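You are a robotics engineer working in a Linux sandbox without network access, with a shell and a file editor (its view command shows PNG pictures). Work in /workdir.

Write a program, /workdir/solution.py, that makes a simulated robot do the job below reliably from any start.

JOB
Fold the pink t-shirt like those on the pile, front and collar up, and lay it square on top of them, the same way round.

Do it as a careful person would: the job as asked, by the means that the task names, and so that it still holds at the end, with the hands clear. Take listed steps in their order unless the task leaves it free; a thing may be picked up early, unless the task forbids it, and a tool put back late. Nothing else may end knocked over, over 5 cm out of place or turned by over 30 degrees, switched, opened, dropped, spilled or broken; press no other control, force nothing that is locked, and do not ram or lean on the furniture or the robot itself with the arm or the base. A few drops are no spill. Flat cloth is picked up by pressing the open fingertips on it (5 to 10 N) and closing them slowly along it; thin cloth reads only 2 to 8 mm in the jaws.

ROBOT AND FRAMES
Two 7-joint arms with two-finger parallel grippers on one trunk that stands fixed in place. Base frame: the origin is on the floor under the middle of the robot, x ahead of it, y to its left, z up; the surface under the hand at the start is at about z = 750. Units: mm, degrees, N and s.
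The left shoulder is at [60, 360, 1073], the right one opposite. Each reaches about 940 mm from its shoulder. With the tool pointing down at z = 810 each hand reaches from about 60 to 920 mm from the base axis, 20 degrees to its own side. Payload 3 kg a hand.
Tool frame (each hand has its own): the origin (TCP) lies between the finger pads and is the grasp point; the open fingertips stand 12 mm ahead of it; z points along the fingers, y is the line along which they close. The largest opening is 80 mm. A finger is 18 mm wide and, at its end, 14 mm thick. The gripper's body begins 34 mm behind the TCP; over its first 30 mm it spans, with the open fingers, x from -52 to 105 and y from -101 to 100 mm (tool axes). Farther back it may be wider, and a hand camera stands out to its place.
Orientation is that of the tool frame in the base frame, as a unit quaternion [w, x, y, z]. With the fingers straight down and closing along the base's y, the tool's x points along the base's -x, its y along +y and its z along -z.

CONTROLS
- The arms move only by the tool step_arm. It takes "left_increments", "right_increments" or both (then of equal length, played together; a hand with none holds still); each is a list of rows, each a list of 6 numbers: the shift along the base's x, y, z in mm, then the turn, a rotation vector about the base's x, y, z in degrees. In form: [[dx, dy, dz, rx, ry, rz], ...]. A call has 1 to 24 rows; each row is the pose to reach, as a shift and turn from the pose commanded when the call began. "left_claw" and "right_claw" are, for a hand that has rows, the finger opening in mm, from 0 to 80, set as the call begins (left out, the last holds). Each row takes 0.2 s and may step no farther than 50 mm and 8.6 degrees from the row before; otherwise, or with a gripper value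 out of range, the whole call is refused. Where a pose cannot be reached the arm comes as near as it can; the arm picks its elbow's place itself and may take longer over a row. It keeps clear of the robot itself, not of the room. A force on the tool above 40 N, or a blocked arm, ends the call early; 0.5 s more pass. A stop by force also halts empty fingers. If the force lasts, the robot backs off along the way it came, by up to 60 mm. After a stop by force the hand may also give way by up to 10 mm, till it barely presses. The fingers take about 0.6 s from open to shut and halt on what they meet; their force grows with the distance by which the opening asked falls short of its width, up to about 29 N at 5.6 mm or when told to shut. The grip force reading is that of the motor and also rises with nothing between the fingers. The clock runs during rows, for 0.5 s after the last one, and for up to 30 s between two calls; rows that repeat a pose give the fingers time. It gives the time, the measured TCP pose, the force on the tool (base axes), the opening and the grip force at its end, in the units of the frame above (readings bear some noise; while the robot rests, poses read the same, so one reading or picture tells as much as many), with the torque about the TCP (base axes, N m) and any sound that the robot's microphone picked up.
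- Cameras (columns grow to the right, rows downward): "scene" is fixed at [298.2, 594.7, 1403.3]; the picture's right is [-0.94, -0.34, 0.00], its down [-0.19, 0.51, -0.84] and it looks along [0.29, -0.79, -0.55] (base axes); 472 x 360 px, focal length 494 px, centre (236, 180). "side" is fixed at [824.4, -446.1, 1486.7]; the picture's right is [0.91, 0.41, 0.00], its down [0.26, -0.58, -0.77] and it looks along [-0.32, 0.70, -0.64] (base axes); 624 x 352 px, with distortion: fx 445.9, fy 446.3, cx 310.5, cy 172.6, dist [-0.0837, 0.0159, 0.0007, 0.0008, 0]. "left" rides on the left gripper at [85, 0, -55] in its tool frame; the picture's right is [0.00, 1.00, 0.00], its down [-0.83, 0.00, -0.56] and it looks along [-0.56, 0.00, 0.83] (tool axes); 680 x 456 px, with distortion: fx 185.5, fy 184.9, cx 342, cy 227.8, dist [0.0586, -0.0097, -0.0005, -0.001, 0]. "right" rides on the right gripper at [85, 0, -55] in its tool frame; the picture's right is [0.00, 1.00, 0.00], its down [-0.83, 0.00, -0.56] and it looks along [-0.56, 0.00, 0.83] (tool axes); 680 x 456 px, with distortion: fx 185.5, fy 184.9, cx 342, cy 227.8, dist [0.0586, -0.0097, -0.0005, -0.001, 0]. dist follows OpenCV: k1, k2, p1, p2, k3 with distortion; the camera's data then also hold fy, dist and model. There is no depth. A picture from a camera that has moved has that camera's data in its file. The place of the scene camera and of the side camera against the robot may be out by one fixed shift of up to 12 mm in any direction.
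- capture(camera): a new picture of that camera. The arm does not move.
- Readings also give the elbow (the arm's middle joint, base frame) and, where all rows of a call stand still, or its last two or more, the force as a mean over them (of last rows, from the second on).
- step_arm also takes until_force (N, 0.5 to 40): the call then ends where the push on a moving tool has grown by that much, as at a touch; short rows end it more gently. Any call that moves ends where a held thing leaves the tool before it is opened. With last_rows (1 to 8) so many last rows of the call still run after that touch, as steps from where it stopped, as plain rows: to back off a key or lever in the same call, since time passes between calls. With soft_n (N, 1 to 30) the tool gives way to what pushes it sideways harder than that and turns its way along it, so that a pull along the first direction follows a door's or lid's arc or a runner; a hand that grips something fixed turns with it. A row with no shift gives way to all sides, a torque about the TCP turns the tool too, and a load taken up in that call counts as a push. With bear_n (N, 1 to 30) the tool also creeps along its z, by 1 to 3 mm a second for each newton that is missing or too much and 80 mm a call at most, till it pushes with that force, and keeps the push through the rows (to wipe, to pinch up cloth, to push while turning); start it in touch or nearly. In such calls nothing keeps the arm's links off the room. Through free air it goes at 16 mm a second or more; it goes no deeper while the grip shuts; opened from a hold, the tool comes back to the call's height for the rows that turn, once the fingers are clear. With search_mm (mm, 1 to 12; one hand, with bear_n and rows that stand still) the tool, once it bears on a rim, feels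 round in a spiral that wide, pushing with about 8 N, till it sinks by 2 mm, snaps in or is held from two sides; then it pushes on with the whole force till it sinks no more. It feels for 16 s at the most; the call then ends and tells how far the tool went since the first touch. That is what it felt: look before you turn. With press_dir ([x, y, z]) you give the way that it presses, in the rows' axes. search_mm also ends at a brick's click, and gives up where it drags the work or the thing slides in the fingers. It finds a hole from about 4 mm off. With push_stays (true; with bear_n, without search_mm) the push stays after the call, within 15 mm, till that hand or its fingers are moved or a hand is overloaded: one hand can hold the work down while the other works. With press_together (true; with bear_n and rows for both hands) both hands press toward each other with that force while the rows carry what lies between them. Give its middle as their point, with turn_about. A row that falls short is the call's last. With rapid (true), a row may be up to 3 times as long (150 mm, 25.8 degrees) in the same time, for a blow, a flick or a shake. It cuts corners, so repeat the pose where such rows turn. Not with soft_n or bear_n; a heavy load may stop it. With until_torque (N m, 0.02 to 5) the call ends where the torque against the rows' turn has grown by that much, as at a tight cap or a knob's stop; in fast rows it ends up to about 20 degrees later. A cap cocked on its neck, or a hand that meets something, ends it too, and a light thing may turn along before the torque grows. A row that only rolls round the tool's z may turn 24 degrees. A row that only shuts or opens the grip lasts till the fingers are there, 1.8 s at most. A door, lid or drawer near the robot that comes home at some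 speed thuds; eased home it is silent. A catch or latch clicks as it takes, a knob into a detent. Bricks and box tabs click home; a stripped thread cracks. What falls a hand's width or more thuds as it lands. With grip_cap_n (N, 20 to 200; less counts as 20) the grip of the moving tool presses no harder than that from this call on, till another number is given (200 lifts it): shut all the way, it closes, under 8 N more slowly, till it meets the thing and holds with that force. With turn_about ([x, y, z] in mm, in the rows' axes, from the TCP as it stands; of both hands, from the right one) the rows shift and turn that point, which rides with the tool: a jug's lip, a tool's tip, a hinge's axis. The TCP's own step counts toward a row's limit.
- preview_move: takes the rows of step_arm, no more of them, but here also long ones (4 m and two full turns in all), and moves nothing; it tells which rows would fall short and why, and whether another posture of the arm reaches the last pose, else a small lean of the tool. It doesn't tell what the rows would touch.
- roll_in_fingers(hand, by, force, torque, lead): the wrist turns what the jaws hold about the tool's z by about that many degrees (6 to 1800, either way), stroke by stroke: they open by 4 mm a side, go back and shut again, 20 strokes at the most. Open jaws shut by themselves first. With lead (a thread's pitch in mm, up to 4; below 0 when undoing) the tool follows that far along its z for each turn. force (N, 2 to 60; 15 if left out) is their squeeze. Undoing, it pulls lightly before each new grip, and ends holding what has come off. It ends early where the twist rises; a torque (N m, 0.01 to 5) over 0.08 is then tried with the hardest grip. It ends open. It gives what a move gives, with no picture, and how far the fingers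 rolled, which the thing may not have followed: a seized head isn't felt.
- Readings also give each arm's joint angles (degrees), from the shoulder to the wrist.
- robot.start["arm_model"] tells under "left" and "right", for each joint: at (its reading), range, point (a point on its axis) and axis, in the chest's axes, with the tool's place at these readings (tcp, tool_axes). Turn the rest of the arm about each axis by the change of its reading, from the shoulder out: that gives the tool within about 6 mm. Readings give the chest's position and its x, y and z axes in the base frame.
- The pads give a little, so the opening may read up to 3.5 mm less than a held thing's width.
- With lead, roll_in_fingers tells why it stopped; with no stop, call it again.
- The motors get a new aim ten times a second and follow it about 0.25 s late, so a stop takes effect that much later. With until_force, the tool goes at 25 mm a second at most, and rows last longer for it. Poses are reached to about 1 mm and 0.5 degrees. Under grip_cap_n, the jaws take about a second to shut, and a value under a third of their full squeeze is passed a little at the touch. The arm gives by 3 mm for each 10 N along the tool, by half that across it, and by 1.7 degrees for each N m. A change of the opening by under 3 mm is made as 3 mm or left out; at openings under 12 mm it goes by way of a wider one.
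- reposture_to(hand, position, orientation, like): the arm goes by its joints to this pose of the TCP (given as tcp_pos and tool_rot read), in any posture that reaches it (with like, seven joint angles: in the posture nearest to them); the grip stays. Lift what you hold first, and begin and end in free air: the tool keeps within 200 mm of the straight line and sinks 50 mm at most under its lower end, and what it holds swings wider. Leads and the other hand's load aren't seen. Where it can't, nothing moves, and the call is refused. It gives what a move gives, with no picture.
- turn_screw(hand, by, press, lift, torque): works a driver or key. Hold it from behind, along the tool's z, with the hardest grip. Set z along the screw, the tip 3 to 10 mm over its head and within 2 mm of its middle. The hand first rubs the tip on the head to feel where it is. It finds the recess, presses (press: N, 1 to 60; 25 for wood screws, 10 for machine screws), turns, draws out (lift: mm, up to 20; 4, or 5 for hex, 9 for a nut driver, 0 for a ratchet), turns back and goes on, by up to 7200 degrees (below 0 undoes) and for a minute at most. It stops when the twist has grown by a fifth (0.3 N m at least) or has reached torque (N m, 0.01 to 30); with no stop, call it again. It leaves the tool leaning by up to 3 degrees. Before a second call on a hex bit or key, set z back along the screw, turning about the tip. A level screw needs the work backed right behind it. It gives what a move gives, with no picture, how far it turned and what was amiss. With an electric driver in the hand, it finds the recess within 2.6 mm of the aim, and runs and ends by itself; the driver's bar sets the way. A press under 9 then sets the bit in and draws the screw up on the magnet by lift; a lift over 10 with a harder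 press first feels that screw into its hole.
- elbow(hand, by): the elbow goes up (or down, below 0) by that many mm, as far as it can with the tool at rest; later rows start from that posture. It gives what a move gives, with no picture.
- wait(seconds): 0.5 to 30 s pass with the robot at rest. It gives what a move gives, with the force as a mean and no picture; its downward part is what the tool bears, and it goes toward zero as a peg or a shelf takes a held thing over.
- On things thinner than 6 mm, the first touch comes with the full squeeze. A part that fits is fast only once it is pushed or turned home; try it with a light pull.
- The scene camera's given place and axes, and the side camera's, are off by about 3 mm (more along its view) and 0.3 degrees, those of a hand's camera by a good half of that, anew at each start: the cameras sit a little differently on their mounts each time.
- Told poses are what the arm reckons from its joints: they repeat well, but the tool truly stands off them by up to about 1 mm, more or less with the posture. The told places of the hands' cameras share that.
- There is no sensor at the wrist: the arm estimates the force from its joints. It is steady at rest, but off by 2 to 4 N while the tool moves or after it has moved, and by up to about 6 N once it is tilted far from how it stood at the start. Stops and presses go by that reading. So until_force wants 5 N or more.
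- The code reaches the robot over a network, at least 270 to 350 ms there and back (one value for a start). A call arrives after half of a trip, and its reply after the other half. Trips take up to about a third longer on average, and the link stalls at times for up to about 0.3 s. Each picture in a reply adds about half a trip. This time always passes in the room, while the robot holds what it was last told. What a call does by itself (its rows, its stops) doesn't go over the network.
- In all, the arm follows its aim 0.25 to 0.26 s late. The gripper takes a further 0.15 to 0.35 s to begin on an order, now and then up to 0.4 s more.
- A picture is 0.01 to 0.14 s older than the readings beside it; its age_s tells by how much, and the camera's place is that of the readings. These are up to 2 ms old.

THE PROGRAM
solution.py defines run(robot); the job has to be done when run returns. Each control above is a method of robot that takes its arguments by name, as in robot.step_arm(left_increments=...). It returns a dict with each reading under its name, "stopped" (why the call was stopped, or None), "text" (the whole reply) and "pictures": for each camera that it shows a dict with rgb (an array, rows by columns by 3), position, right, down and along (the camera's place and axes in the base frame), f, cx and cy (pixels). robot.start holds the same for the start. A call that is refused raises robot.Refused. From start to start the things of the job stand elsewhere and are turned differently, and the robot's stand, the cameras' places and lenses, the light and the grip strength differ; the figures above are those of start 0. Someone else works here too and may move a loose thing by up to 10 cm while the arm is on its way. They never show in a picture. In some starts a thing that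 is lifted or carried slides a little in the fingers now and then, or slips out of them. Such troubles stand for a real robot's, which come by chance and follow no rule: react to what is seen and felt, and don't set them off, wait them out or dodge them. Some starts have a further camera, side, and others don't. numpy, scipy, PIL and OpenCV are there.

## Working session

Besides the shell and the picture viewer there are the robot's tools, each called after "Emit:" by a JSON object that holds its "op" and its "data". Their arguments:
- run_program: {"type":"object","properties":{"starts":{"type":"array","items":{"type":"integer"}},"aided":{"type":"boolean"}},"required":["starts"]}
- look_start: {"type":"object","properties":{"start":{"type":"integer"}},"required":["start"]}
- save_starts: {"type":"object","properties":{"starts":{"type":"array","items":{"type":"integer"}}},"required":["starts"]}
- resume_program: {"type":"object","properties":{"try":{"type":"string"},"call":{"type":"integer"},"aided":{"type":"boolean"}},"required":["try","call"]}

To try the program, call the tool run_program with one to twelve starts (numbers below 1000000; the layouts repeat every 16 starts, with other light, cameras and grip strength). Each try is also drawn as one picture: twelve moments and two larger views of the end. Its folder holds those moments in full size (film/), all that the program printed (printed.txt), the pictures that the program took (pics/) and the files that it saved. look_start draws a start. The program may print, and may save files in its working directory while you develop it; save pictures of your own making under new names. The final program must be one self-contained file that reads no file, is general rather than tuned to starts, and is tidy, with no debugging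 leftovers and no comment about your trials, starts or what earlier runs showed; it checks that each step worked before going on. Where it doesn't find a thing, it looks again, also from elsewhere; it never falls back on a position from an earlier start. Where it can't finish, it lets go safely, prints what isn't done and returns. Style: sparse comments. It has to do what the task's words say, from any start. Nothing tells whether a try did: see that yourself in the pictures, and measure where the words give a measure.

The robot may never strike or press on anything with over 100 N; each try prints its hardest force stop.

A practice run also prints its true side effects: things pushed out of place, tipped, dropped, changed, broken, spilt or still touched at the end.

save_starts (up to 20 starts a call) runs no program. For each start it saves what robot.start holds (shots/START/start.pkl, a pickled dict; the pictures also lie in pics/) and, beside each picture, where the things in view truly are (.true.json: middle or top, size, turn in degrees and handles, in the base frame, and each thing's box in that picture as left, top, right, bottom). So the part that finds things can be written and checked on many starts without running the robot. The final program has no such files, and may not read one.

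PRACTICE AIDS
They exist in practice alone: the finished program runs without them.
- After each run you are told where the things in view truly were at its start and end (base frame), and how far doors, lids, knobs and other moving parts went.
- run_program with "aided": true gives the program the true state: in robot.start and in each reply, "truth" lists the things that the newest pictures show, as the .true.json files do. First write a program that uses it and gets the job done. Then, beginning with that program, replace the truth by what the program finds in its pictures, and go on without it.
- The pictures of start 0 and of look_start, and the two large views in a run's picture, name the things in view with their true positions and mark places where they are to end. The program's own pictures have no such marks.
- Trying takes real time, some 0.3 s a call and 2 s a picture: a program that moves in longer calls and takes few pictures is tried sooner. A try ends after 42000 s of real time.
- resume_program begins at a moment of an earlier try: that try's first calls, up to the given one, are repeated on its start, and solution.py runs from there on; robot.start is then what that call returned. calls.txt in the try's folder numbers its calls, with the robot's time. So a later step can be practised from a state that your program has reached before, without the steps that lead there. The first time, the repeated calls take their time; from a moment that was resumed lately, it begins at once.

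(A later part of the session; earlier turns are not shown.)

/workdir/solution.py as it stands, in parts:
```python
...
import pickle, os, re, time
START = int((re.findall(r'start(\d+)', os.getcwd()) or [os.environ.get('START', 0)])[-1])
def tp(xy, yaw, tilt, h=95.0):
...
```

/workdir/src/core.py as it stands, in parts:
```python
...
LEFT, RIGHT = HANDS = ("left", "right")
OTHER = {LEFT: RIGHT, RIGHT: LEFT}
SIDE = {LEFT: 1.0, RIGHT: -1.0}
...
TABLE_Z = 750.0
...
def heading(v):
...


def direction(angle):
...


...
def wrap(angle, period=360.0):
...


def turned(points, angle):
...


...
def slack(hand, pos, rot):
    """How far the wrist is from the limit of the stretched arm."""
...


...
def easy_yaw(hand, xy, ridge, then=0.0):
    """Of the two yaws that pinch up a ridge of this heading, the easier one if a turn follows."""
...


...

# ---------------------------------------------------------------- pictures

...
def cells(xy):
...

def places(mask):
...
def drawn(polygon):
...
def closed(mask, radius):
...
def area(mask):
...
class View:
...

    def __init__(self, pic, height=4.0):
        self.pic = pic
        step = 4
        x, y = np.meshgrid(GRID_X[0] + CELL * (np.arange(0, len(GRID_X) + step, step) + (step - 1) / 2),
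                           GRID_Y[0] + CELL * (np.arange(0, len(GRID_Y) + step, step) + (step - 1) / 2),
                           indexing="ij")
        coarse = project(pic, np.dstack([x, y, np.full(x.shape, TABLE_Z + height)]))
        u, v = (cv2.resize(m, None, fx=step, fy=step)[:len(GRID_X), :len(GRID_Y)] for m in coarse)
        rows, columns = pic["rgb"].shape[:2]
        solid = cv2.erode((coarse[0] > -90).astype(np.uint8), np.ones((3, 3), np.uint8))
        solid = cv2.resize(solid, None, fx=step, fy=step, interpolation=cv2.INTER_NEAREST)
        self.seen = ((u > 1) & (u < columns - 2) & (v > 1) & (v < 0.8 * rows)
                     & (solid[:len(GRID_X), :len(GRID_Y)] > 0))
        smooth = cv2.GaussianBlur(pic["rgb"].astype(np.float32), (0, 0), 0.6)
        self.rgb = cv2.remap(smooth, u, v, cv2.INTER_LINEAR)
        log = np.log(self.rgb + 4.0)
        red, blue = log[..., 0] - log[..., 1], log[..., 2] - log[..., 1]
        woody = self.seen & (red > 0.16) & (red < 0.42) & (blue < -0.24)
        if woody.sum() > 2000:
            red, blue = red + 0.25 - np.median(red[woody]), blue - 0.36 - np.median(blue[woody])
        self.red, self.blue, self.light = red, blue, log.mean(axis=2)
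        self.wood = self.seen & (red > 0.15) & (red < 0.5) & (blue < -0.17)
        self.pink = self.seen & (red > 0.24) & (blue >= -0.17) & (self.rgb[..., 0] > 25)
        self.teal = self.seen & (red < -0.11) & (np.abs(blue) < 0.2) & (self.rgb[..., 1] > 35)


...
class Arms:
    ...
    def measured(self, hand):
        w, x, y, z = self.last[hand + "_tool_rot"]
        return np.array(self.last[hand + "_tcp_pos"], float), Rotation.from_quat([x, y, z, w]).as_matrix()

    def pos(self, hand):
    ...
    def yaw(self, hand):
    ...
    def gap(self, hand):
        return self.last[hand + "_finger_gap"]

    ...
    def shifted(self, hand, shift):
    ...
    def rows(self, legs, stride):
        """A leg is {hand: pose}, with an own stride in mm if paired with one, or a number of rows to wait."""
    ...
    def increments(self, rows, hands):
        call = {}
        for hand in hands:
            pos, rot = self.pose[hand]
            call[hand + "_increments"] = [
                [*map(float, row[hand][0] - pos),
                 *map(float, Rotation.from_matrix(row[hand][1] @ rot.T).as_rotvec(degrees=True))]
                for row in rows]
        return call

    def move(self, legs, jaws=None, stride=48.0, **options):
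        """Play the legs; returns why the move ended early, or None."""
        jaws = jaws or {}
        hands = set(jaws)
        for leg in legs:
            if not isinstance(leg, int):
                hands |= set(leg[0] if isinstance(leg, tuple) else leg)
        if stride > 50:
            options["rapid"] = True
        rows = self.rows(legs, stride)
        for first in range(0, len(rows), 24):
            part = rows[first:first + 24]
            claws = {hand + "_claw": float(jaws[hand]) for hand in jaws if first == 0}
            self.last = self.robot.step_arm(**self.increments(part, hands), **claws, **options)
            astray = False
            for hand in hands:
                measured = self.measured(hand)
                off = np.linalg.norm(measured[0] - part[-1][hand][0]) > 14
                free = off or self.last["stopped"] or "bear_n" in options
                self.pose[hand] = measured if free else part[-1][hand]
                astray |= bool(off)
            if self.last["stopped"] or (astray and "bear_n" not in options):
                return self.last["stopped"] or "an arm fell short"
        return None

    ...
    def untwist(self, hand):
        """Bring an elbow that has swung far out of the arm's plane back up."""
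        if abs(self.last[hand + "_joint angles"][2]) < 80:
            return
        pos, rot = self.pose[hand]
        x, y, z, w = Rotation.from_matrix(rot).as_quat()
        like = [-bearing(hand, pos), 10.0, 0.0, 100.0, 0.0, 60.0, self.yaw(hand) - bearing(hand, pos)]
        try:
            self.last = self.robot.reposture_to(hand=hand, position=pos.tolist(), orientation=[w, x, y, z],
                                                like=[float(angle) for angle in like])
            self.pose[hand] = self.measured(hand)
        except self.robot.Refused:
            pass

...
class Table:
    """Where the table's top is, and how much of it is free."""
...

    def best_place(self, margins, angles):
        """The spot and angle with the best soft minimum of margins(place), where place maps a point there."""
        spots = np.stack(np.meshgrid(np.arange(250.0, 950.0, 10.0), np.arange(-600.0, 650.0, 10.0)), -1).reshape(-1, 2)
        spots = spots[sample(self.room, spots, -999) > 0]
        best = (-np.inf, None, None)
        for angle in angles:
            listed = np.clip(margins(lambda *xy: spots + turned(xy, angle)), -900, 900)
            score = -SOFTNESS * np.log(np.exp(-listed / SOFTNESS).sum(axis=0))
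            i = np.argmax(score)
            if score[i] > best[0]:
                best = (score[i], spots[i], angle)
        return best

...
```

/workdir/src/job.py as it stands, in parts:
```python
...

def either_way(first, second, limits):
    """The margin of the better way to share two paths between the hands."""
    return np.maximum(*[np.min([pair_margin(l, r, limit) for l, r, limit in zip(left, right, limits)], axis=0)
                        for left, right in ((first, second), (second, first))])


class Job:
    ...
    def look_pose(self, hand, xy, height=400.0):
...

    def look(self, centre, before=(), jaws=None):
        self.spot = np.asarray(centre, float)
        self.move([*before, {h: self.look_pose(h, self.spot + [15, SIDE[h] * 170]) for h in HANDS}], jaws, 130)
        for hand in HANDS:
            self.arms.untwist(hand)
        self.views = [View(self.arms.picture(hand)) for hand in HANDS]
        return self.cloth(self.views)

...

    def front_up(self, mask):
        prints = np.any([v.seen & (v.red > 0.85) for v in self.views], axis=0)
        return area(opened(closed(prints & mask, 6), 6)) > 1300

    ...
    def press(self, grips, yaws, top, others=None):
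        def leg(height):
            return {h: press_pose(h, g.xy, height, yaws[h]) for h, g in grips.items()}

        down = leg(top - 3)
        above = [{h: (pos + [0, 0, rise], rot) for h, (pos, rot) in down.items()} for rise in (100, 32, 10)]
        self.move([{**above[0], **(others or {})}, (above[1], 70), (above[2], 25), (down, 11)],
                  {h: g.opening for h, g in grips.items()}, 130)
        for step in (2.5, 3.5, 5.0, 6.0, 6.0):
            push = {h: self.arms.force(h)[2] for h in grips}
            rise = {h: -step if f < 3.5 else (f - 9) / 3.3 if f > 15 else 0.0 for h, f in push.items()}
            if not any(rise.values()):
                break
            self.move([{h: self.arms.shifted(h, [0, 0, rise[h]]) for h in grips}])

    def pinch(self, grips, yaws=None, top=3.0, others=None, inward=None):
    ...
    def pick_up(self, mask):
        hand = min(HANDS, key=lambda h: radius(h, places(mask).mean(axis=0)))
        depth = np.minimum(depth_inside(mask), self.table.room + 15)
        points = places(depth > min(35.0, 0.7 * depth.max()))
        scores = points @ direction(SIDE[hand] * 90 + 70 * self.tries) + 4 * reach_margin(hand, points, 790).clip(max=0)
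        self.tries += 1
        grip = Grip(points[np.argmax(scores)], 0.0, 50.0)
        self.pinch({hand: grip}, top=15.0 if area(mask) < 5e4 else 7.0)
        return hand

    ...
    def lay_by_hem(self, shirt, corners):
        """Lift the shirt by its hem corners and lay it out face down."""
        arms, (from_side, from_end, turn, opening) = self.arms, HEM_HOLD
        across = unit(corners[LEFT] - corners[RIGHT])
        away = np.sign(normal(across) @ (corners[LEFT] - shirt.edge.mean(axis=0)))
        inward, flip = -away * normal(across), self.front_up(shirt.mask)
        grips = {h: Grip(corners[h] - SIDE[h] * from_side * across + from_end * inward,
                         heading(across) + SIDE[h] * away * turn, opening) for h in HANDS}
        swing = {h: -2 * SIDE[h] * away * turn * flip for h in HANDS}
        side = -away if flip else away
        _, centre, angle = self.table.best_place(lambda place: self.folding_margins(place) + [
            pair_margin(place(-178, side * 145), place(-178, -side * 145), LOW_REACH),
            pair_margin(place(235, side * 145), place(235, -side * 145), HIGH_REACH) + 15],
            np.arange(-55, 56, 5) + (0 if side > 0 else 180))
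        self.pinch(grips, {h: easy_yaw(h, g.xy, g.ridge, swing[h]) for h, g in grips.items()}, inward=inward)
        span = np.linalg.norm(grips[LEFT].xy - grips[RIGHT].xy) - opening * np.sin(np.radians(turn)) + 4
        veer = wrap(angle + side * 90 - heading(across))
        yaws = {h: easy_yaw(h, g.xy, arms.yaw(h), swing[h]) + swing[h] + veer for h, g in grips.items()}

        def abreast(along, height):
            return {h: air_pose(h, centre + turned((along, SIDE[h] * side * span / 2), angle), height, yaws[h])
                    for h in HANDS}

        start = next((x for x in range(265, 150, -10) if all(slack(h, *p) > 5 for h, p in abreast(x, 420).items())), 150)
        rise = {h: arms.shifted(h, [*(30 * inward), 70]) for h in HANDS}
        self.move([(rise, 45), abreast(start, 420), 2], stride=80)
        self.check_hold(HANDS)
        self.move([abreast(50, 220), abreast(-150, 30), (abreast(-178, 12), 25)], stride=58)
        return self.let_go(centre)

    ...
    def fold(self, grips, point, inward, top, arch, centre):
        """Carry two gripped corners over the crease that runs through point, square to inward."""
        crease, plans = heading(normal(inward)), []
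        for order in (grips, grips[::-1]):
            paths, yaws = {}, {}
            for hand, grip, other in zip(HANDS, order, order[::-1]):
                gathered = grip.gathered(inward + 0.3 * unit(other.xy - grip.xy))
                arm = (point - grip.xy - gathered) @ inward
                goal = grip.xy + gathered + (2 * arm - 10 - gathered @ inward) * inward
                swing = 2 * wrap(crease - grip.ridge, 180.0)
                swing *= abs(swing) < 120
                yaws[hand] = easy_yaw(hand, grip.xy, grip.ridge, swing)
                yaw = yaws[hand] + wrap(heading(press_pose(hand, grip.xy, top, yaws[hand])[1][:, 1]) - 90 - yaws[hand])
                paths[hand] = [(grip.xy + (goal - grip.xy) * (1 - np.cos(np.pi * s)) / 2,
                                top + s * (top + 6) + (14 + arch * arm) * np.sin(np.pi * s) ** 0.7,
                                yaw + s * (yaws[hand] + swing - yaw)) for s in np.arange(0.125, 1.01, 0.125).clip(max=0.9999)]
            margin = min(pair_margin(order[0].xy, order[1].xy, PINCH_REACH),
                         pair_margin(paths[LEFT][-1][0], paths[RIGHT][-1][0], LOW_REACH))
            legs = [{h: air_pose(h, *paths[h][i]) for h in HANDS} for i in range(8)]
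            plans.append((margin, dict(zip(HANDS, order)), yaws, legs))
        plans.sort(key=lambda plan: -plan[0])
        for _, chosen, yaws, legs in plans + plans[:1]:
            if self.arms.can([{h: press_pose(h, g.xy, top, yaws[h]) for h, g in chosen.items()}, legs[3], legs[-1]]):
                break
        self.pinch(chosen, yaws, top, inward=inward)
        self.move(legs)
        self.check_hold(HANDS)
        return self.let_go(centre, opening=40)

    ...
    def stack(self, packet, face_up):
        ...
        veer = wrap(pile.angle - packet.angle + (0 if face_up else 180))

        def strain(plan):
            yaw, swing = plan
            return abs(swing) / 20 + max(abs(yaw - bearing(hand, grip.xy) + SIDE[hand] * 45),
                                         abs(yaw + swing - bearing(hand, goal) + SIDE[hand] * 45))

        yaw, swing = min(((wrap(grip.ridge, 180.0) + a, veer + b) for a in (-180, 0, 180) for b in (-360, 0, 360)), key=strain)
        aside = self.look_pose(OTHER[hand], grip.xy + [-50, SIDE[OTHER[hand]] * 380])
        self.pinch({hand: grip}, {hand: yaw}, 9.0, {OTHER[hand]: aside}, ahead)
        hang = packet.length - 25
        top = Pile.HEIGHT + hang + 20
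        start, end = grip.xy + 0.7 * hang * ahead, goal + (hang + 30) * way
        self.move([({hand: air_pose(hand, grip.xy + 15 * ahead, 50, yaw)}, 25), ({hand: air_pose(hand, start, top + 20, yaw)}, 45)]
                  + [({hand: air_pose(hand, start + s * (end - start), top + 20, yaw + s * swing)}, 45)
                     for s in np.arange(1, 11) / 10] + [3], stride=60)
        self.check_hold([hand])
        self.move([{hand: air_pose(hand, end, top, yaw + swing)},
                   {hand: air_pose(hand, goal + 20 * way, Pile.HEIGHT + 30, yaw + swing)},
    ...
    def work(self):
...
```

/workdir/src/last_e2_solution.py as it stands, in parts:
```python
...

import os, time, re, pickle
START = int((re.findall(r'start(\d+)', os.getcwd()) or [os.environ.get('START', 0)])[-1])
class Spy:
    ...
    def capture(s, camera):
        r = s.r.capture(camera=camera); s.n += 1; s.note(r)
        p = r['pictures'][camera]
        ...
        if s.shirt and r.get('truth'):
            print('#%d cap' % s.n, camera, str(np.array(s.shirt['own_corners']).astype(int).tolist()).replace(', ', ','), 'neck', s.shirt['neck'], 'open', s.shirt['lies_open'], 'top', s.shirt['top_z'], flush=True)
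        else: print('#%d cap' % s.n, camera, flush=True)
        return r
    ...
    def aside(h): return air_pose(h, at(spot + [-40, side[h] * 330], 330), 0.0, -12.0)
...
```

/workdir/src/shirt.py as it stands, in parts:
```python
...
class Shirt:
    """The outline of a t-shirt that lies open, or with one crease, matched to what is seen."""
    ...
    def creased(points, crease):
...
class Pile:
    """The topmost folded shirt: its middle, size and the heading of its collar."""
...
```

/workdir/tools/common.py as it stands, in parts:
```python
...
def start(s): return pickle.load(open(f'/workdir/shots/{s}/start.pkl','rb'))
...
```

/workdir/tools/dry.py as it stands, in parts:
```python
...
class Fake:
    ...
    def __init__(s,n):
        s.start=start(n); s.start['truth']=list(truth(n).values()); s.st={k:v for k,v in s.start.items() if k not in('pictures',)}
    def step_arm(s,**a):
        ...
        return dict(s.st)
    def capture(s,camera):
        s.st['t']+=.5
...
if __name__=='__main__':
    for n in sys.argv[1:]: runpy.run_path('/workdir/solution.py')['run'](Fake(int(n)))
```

```bash
cd /workdir && python - <<'EOF'
s=open('src/job.py').read()
def rep(a,b,n=1):
    global s
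    assert s.count(a)>=1,a
    s=s.replace(a,b)
rep('''def either_way(''','''def facing_yaw(ridge, toward):
    """The yaw for that ridge which keeps the hand's camera away from the given heading."""
    return toward + wrap(ridge - toward, 180.0)


def in_turn(goal, now, far_first):
    """Legs to the goal; of two hands one behind the other, each goes while the other is out of its way."""
    if len(goal) == 2:
        apart = now[LEFT][0] - now[RIGHT][0]
        if abs(apart[0]) > apart[1]:
            return [{h: goal[h]} for h in sorted(HANDS, key=lambda h: now[h][0][0], reverse=far_first)]
    return [goal]


def either_way(''')
rep('''        self.move([*before, {h: self.look_pose(h, self.spot + [15, SIDE[h] * 170]) for h in HANDS}], jaws, 130)
''','''        goal = {h: self.look_pose(h, self.spot + [15, SIDE[h] * 180]) for h in HANDS}
        self.move([*before, *in_turn(goal, self.arms.pose, True)], jaws, 130)
''')
rep('''        self.move([{**above[0], **(others or {})}, (above[1], 70), (above[2], 25), (down, 11)],''',
'''        self.move([*in_turn({**above[0], **(others or {})}, {**down, **(others or {})}, False),
                   (above[1], 70), (above[2], 25), (down, 11)],''')
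rep('''        self.pinch({hand: grip}, top=15.0 if area(mask) < 5e4 else 7.0)
''','''        self.pinch({hand: grip}, top=15.0 if area(mask) < 5e4 else 7.0, others=self.aside(OTHER[hand], grip.xy))
''')
rep('''    def look(self, centre''','''    def aside(self, hand, xy):
        return {hand: self.look_pose(hand, xy + [-40, SIDE[hand] * 380])}

    def look(self, centre''')
rep('''        aside = self.look_pose(OTHER[hand], grip.xy + [-50, SIDE[OTHER[hand]] * 380])
        self.pinch({hand: grip}, {hand: yaw}, 9.0, {OTHER[hand]: aside}, ahead)
''','''        self.pinch({hand: grip}, {hand: yaw}, 9.0, self.aside(OTHER[hand], grip.xy), ahead)
''')
rep('''        self.pinch(grips, {h: easy_yaw(h, g.xy, g.ridge, swing[h]) for h, g in grips.items()}, inward=inward)
''','''        self.pinch(grips, {h: facing_yaw(g.ridge, heading(-SIDE[h] * across)) for h, g in grips.items()}, inward=inward)
''')
rep('''        yaws = {h: easy_yaw(h, g.xy, arms.yaw(h), swing[h]) + swing[h] + veer for h, g in grips.items()}
''','''        yaws = {h: arms.yaw(h) + swing[h] + veer for h in HANDS}
''')
rep('''                yaws[hand] = easy_yaw(hand, grip.xy, grip.ridge, swing)
''','''                close = np.linalg.norm(other.xy - grip.xy) < 220
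                yaws[hand] = (facing_yaw(grip.ridge, heading(other.xy - grip.xy)) if close
                              else easy_yaw(hand, grip.xy, grip.ridge, swing))
''')
rep('''        for _, chosen, yaws, legs in plans + plans[:1]:
''','''        for _, chosen, yaws, legs in [plan for plan in plans if plan[0] > -40] + plans[:1]:
''')
open('src/job.py','w').write(s)
EOF
cat > src/debug.py <<'EOF'


import os, time, pickle, sys, traceback
START = int((re.findall(r'start(\d+)', os.getcwd()) or [os.environ.get('START', 0)])[-1])
REAL = 'runs' in os.getcwd()
LOG = open('log.txt', 'w') if REAL else sys.stdout
def log(*a): print(*[str(np.round(x, 1).tolist()).replace(', ', ',').replace('.0,', ',').replace('.0]', ']') if isinstance(x, (np.ndarray, np.floating, float)) else x for x in a], file=LOG, flush=True)
class Cap(BaseException): pass
class Spy:
    cap = 1e9; peek = False
    def __init__(s, robot):
        s.r = robot; s.start = robot.start; s.Refused = robot.Refused; s.t = robot.start.get('t', 0); s.shirt = None; s.n = 0; s.last = robot.start
        s.note(robot.start)
    def note(s, r):
        for t in r.get('truth') or []:
            if 'pink' in t['name']: s.shirt = t
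    def where(s):
        f = sys._getframe(2); names = []
        while f and f.f_code.co_name not in ('work', 'run'):
            if f.f_code.co_name not in ('move', 'wrapped', 'picture', '<listcomp>', 'step_arm'): names.append(f.f_code.co_name)
            f = f.f_back
        return '<'.join(names[:2])
    def step_arm(s, **a):
        if s.t > s.cap: raise Cap()
        hs = [h for h in HANDS if h + '_increments' in a]; w = s.where()
        if s.peek and w.startswith(('look<let_go', 'stack')):
            for h in hs:
                if a.get(h + '_claw', 0) > 0 and s.last[h + '_finger_gap'] < 28 and s.peek(w, h): s.capture(h, 'peek')
        t = time.time(); r = s.r.step_arm(**a); s.n += 1; s.last = r
        log('#%d %s t=%.1f +%.1f %dr %.0fs' % (s.n, w, r['t'], r['t'] - s.t, len(a[hs[0] + '_increments']), time.time() - t),
            ' | '.join('%s %s f%s g%.1f j3=%d' % (h[0], np.round(r[h + '_tcp_pos']).astype(int).tolist(), np.round(r[h + '_force']).astype(int).tolist(), r[h + '_finger_gap'], r[h + '_joint angles'][2]) for h in hs).replace(', ', ','), (r['stopped'] or '')[:110])
        s.t = r['t']; return r
    def preview_move(s, **a):
        r = s.r.preview_move(**a); s.n += 1; log('#%d preview' % s.n, r['text'][:260].replace('\n', ' ')); return r
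    def reposture_to(s, **a):
        s.n += 1
        try: r = s.r.reposture_to(**a)
        except s.Refused as e: log('reposture refused', str(e)[:150]); raise
        log('#%d reposture' % s.n, a['hand'], r['t'] - s.t, np.array(r[a['hand'] + '_joint angles'])); s.t = r['t']; s.last = r; return r
    def capture(s, camera, tag='cap'):
        r = s.r.capture(camera=camera); s.n += 1; s.note(r)
        if camera not in r['pictures']: return r
        if REAL: pickle.dump((r['pictures'][camera], s.shirt), open('%s%03d_%s.pkl' % (tag, s.n, camera), 'wb'))
        if s.shirt and r.get('truth') and camera != 'left':
            log('#%d %s' % (s.n, tag), camera, np.array(s.shirt['own_corners']), 'neck', np.array(s.shirt['neck']), 'open', str(s.shirt['lies_open']), 'top', s.shirt['top_z'])
        return r
    def __getattr__(s, k): return getattr(s.r, k)
def after(cls, name, fn):
    old = getattr(cls, name)
    def wrapped(self, *a, **k):
        r = old(self, *a, **k); fn(self, r, *a); return r
    setattr(cls, name, wrapped)
after(Shirt, '__init__', lambda s, r, *a: log('  SHIRT err', s.error, s.values[:3], 'scale', s.scale * 100, 'crease', s.crease, 'flat', s.flat, 'area', area(s.mask) / 1e3))
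after(Slab, '__init__', lambda s, r, *a: log('  SLAB', s.centre, 'angle', s.angle, 'LxW', s.length, s.width, 'over', s.overhang, 'fill', s.fill * 100))
after(Pile, '__init__', lambda s, r, *a: log('  PILE', s.centre, 'angle', s.angle, 'LxW', s.length, s.width))
after(Table, 'best_place', lambda s, r, *a: log('  place', r[0], r[1], r[2]))
after(Job, 'front_up', lambda s, r, *a: log('  front', r))
Job.note = lambda s, m: log('  MISHAP', str(m)[:150])
def run(robot):
    robot = Spy(robot); setup(robot); t = time.time()
    try: Job(robot).work(); end = 'done'
    except Trouble as e: end = 'trouble ' + str(e)
    except Cap: end = 'cap'
    except Exception: end = 'crash'; log(traceback.format_exc())
    log(end); print(end, round(robot.t), round(time.time() - t))
EOF
cat > src/ghost.py <<'EOF'

# free-air rehearsal: the cloth is imagined, the arms are real
def setup(spy):
    global TABLE_Z
    rng = np.random.default_rng(START); G = {'front': (START // 16) % 2 == 1, 'mask': None}
    variant()
    def shape(centre, angle, creases):
        pts = places(Shirt.DEPTH > 0) - Shirt.ANCHOR
        for c in creases: pts = Shirt.creased(pts, c)
        m = np.zeros(Shirt.DEPTH.shape, bool); ij = np.round(cells(centre + turned(pts, angle))).astype(int)
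        m[ij[:, 0].clip(0, m.shape[0] - 1), ij[:, 1].clip(0, m.shape[1] - 1)] = True
        return closed(m, 4)
    old_place = Table.best_place
    def bp(s, *a):
        r = old_place(s, *a); G['place'] = r; return r
    Table.best_place = bp
    real_cloth, real_survey, real_pile = Job.cloth, Job.survey, Job.find_pile
    def cloth(s, views):
        w = [f.name for f in traceback.extract_stack()]
        if 'survey' in w: return real_cloth(s, views)
        _, c, a = G['place']
        if 'take_lowest_point' in w: return drawn(c + turned([(60, 0), (130, 70), (450, 70), (450, -70), (130, -70)], a))
        if 'stretch_and_lay' in w: return shape(c + turned((-85, 0), a), a + 4, [(0, 90)])
        if 'lay_by_hem' in w: G['front'] = False; G['cr'] = []; return shape(c, a, [])
        if 'fold_side' in w: G['cr'].append((G['side'] * 90, 90)); return shape(c, a, G['cr'])
        if 'fold_half' in w: return shape(c, a, G['cr'] + [(180, 16) if G['in'] @ direction(a) > 0 else (0, -16)])
        return drawn(s.pile.centre + turned([(110, 90), (110, -90), (-110, -90), (-110, 90)], s.pile.angle))
    Job.cloth = cloth; Job.front_up = lambda s, m: G['front']
    fs, fo = Job.fold_side, Job.fold
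    def fold_side(s, shirt, side, off): G['side'] = side; return fs(s, shirt, side, off)
    def fold(s, grips, point, inward, *a): G['in'] = inward; return fo(s, grips, point, inward, *a)
    Job.fold_side, Job.fold = fold_side, fold
    def find_pile(s, near=None):
        if s.pile is None:
            try: real_pile(s, near)
            except Trouble:
                if REAL: raise
                s.pile = Pile.__new__(Pile); s.pile.centre = np.array(spy.r.pile[:2]); s.pile.angle = 0.0
            global at
            at = lambda xy, height: np.array([xy[0], xy[1], TABLE_Z + height + (72 if REAL else 0)])
    Job.find_pile = find_pile
    Arms.force = lambda s, h: np.array([0, 0, 8.0])
    Arms.gap = lambda s, h: max(4.0, s.last[h + '_finger_gap'])
    mv = Arms.move
    def move(s, legs, *a, **k):
        if 'until_force' in k: legs = [({h: s.shifted(h, 0.2 * (p[0] - s.pos(h))) for h, p in legs[0][0].items()}, 5)]; k = {}
        bad = [(h, np.round(r[h][0]), round(slack(h, *r[h]))) for r in s.rows(legs, 40) for h in HANDS if slack(h, *r[h]) < 0]
        if bad: log('  SLACK', min(bad, key=lambda b: b[2]))
        why = mv(s, legs, *a, **k)
        if why: log('  WHY', why[:100], {h: np.array(s.last[h + '_joint angles']).round().tolist() for h in HANDS})
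        if why and 'force' in why: raise Cap()
    Arms.move = move
EOF
cat > src/var1.py <<'EOF'

def variant():
    global HEM_HOLD, HEM_FOLD, SLEEVE_FOLD, END_FOLD, CARRY
    k = [0, 1, 2, 5, 6, 7, 9, 10, 12, 13, 15, 11, 3, 14, 4, 8].index(START % 16)
    HEM_HOLD = [(13, 20, 0, 38), (12, 12, 45, 42), (13, 28, 0, 40)][k % 3]
    HEM_FOLD = [(14, 14, 0, 32), (12, 12, 45, 40), (11, 28, 90, 38), (24, 14, 0, 32)][k % 4]
    SLEEVE_FOLD = [(24, 10, 0, 38), (34, 8, 0, 40), (17, 0, 80, 42)][(k // 2) % 3]
    END_FOLD = [(17, 24, 0, 40), (17, 14, 0, 44), (22, 30, 0, 46)][(k + k // 3) % 3]
    CARRY = [(20, 0, 54), (33, 0, 50), (14, 90, 50), (12, 0, 44)][(k + k // 4) % 4]
    log('VARIANT', HEM_HOLD, HEM_FOLD, SLEEVE_FOLD, END_FOLD, CARRY)
EOF
python - <<'EOF'
s=open('/workdir/tools/dry.py').read()
s=s.replace("    def capture(s,camera):","    def preview_move(s,**a): return {'text':'ok'}\n    def capture(s,camera):")
s=s.replace("s.start=start(n);","s.pile={0:(540,-415),12:(540,-415),1:(640,-415),2:(540,-664),3:(540,-664),5:(540,-714),6:(590,-614),7:(540,-614),9:(590,-664),10:(490,-614),11:(490,-614),14:(490,-614),13:(640,-614),15:(640,-664),4:(958,-53),8:(887,-124)}[n%16]; n%=16; s.start=start(n);")
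s=s.replace("    for n in sys.argv[1:]: runpy","    import os\n    for n in sys.argv[1:]: os.environ['START']=n; runpy")
open('/workdir/tools/dry.py','w').write(s)
EOF
cat src/core.py src/shirt.py src/job.py src/debug.py src/var1.py src/ghost.py > solution.py && python tools/dry.py 31 2>&1 | cut -c1-150 | sed 's/ f\[0,0,0\]//g; s/ j3=[0-9-]*//g'
```

```text
VARIANT (12, 12, 45, 42) (11, 28, 90, 38) (17, 0, 80, 42) (17, 14, 0, 44) (20, 0, 54)
#1 look<survey t=1.5 +1.5 3r 0s l [682,-34,1162] g80.1 | r [684,-395,1162] g80.1 
#3 cap right [[615,-240,753],[673,-219,752],[692,-290,751],[641,-104,751]] neck [719,-196,752] open 0.22 top 815.0
#4 find_pile<find_pile t=3.9 +2.5 3r 0s r [692,-677,1092] g80.1 
#5 cap right [[615,-240,753],[673,-219,752],[692,-290,751],[641,-104,751]] neck [719,-196,752] open 0.22 top 815.0
  PILE [625.8,-663.2] angle 2.7 LxW 209.4 173.1
  SHIRT err 16.2 [667.8,-216.6,48.7] scale [44.3,48.5] crease [0,400] flat True area 31.1
#6 press<pinch t=6.7 +2.8 7r 0s l [626,102,1162] g80.1 | r [664,-278,774] g50.0 
#7 pinch<pick_up t=7.7 +1.0 1r 0s r [664,-278,774] g3.0 
  place 67.9 [540,-40] -75.0
#8 take_lowest_point<open_out t=12.8 +5.0 21r 0s l [591,-108,1052] g60.0 | r [662,-494,892] g3.0 
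#10 press<pinch t=15.5 +2.8 7r 0s l [560,-116,762] g42.0 
#11 pinch<take_lowest_point t=16.6 +1.1 1r 0s l [560,-116,762] g3.0 
  place 43.8 [530,-290] 60.0
#12 take_lowest_point<open_out t=21.6 +5.1 21r 0s l [765,117,892] g3.0 | r [597,-229,1052] g60.0 
#13 cap right [[615,-240,753],[673,-219,752],[692,-290,751],[641,-104,751]] neck [719,-196,752] open 0.22 top 815.0
#14 press<pinch t=24.4 +2.8 7r 0s r [569,-223,762] g42.0 
#15 pinch<take_lowest_point t=25.4 +1.1 1r 0s r [569,-223,762] g3.0 
/workdir/solution.py:128: RuntimeWarning: invalid value encountered in divide
  aside = SIDE[hand] * (arm[..., 0] * to[..., 1] - arm[..., 1] * to[..., 0]) / length
/workdir/solution.py:129: RuntimeWarning: invalid value encountered in divide
  beyond = (arm * to).sum(axis=-1) / length - length
  place 53.0 [810,-240] 10
#16 stretch_and_lay<open_out t=27.7 +2.2 7r 0s l [429,-97,1152] g3.0 | r [501,-504,1152] g3.0 
#17 stretch_and_lay<open_out t=29.1 +1.4 3r 0s l [427,-83,1152] g3.0 | r [504,-519,1152] g3.0 
#18 stretch_and_lay<open_out t=32.0 +2.9 10r 0s l [773,-35,778] g3.0 | r [846,-444,778] g3.0 
#19 look<let_go t=34.4 +2.5 8r 0s l [660,-72,1162] g46.0 | r [680,-446,1162] g46.0 
#21 cap right [[615,-240,753],[673,-219,752],[692,-290,751],[641,-104,751]] neck [719,-196,752] open 0.22 top 815.0
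  SHIRT err 0.4 [726.9,-254.6,14] scale [99.8,99.6] crease [-0,89.6] flat False area 101.9
  place -43.6 [600,-150] 155
#22 press<pinch t=37.7 +3.2 7r 0s l [505,-160,762] g42.0 | r [575,-441,762] g42.0 
#23 pinch<lay_by_hem t=38.7 +1.0 1r 0s l [505,-160,762] g3.0 | r [575,-441,762] g3.0 
#24 lay_by_hem<spread t=41.8 +3.0 11r 0s l [416,82,1182] g3.0 | r [304,-158,1182] g3.0 
  SLACK ('left', array([ 813., -103.,  773.]), -20)
#25 lay_by_hem<spread t=45.2 +3.5 13r 0s l [813,-103,773] g3.0 | r [705,-345,774] g3.0 
  SLACK ('left', array([ 813., -103.,  773.]), -20)
#26 look<let_go t=48.5 +3.2 12r 0s l [617,30,1162] g46.0 | r [617,-330,1162] g46.0 
#28 cap right [[615,-240,753],[673,-219,752],[692,-290,751],[641,-104,751]] neck [719,-196,752] open 0.22 top 815.0
  SHIRT err 0.5 [599.9,-150,155] scale [99.6,99.5] crease [0,400] flat True area 137.8
#29 preview ok
#30 press<pinch t=52.9 +4.5 13r 0s l [609,97,762] g42.0 | r [819,-96,763] g38.0 
#31 pinch<fold t=54.0 +1.0 1r 0s l [609,97,762] g3.0 | r [819,-96,763] g3.0 
#32 fold<fold t=57.0 +3.0 11r 0s l [513,-159,774] g3.0 | r [762,-174,774] g3.0 
#33 look<let_go t=60.5 +3.5 13r 0s l [617,30,1162] g40.0 | r [617,-330,1162] g40.0 
#35 cap right [[615,-240,753],[673,-219,752],[692,-290,751],[641,-104,751]] neck [719,-196,752] open 0.22 top 815.0
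  SHIRT err 0.4 [600.3,-148.8,155] scale [99.6,100.1] crease [-90,89] flat False area 105.5
#36 preview ok
#37 press<pinch t=65.1 +4.7 14r 0s l [416,-315,762] g42.0 | r [697,-358,762] g38.0 
#38 pinch<fold t=66.2 +1.0 1r 0s l [416,-315,762] g3.0 | r [697,-358,762] g3.0 
#39 fold<fold t=69.2 +3.0 11r 0s l [550,-76,774] g3.0 | r [725,-253,774] g3.0 
#40 look<let_go t=72.0 +2.8 10r 0s l [618,31,1162] g40.0 | r [618,-329,1162] g40.0 
#42 cap right [[615,-240,753],[673,-219,752],[692,-290,751],[641,-104,751]] neck [719,-196,752] open 0.22 top 815.0
  SLAB [604.6,-152.1] angle 155.0 LxW 398.7 183.0 over 6.7 fill 99.4
#43 preview ok
#44 press<pinch t=75.7 +3.7 9r 0s l [469,-9,766] g44.0 | r [408,-140,766] g44.0 
#45 pinch<fold t=76.8 +1.0 1r 0s l [469,-9,766] g3.0 | r [408,-140,766] g3.0 
  SLACK ('left', array([ 779., -153.,  781.]), -5)
#46 fold<fold t=80.2 +3.5 13r 0s l [779,-153,781] g3.0 | r [722,-287,782] g3.0 
  SLACK ('left', array([ 779., -153.,  781.]), -5)
#47 look<let_go t=82.9 +2.7 9r 0s l [702,-7,1162] g40.0 | r [728,-382,1162] g40.0 
#49 cap right [[615,-240,753],[673,-219,752],[692,-290,751],[641,-104,751]] neck [719,-196,752] open 0.22 top 815.0
  SLAB [705.9,-199.3] angle -25.1 LxW 203.8 182.3 over 6.3 fill 99.3
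#50 press<pinch t=86.1 +3.2 7r 0s l [595,215,1162] g40.0 | r [633,-165,768] g54.0 
#51 pinch<stack t=87.2 +1.0 1r 0s r [633,-165,768] g3.0 
#52 stack t=92.2 +5.0 21r 0s r [755,-657,1021] g3.0 
#53 stack t=95.2 +3.0 11r 0s r [546,-667,816] g3.0 
#54 stack t=97.7 +2.5 8r 0s r [668,-663,1092] g50.0 
#55 cap right [[615,-240,753],[673,-219,752],[692,-290,751],[641,-104,751]] neck [719,-196,752] open 0.22 top 815.0
  SLAB [626,-663] angle 2.6 LxW 222.1 183.0 over 0.0 fill 99.6
done
done 98 3
```

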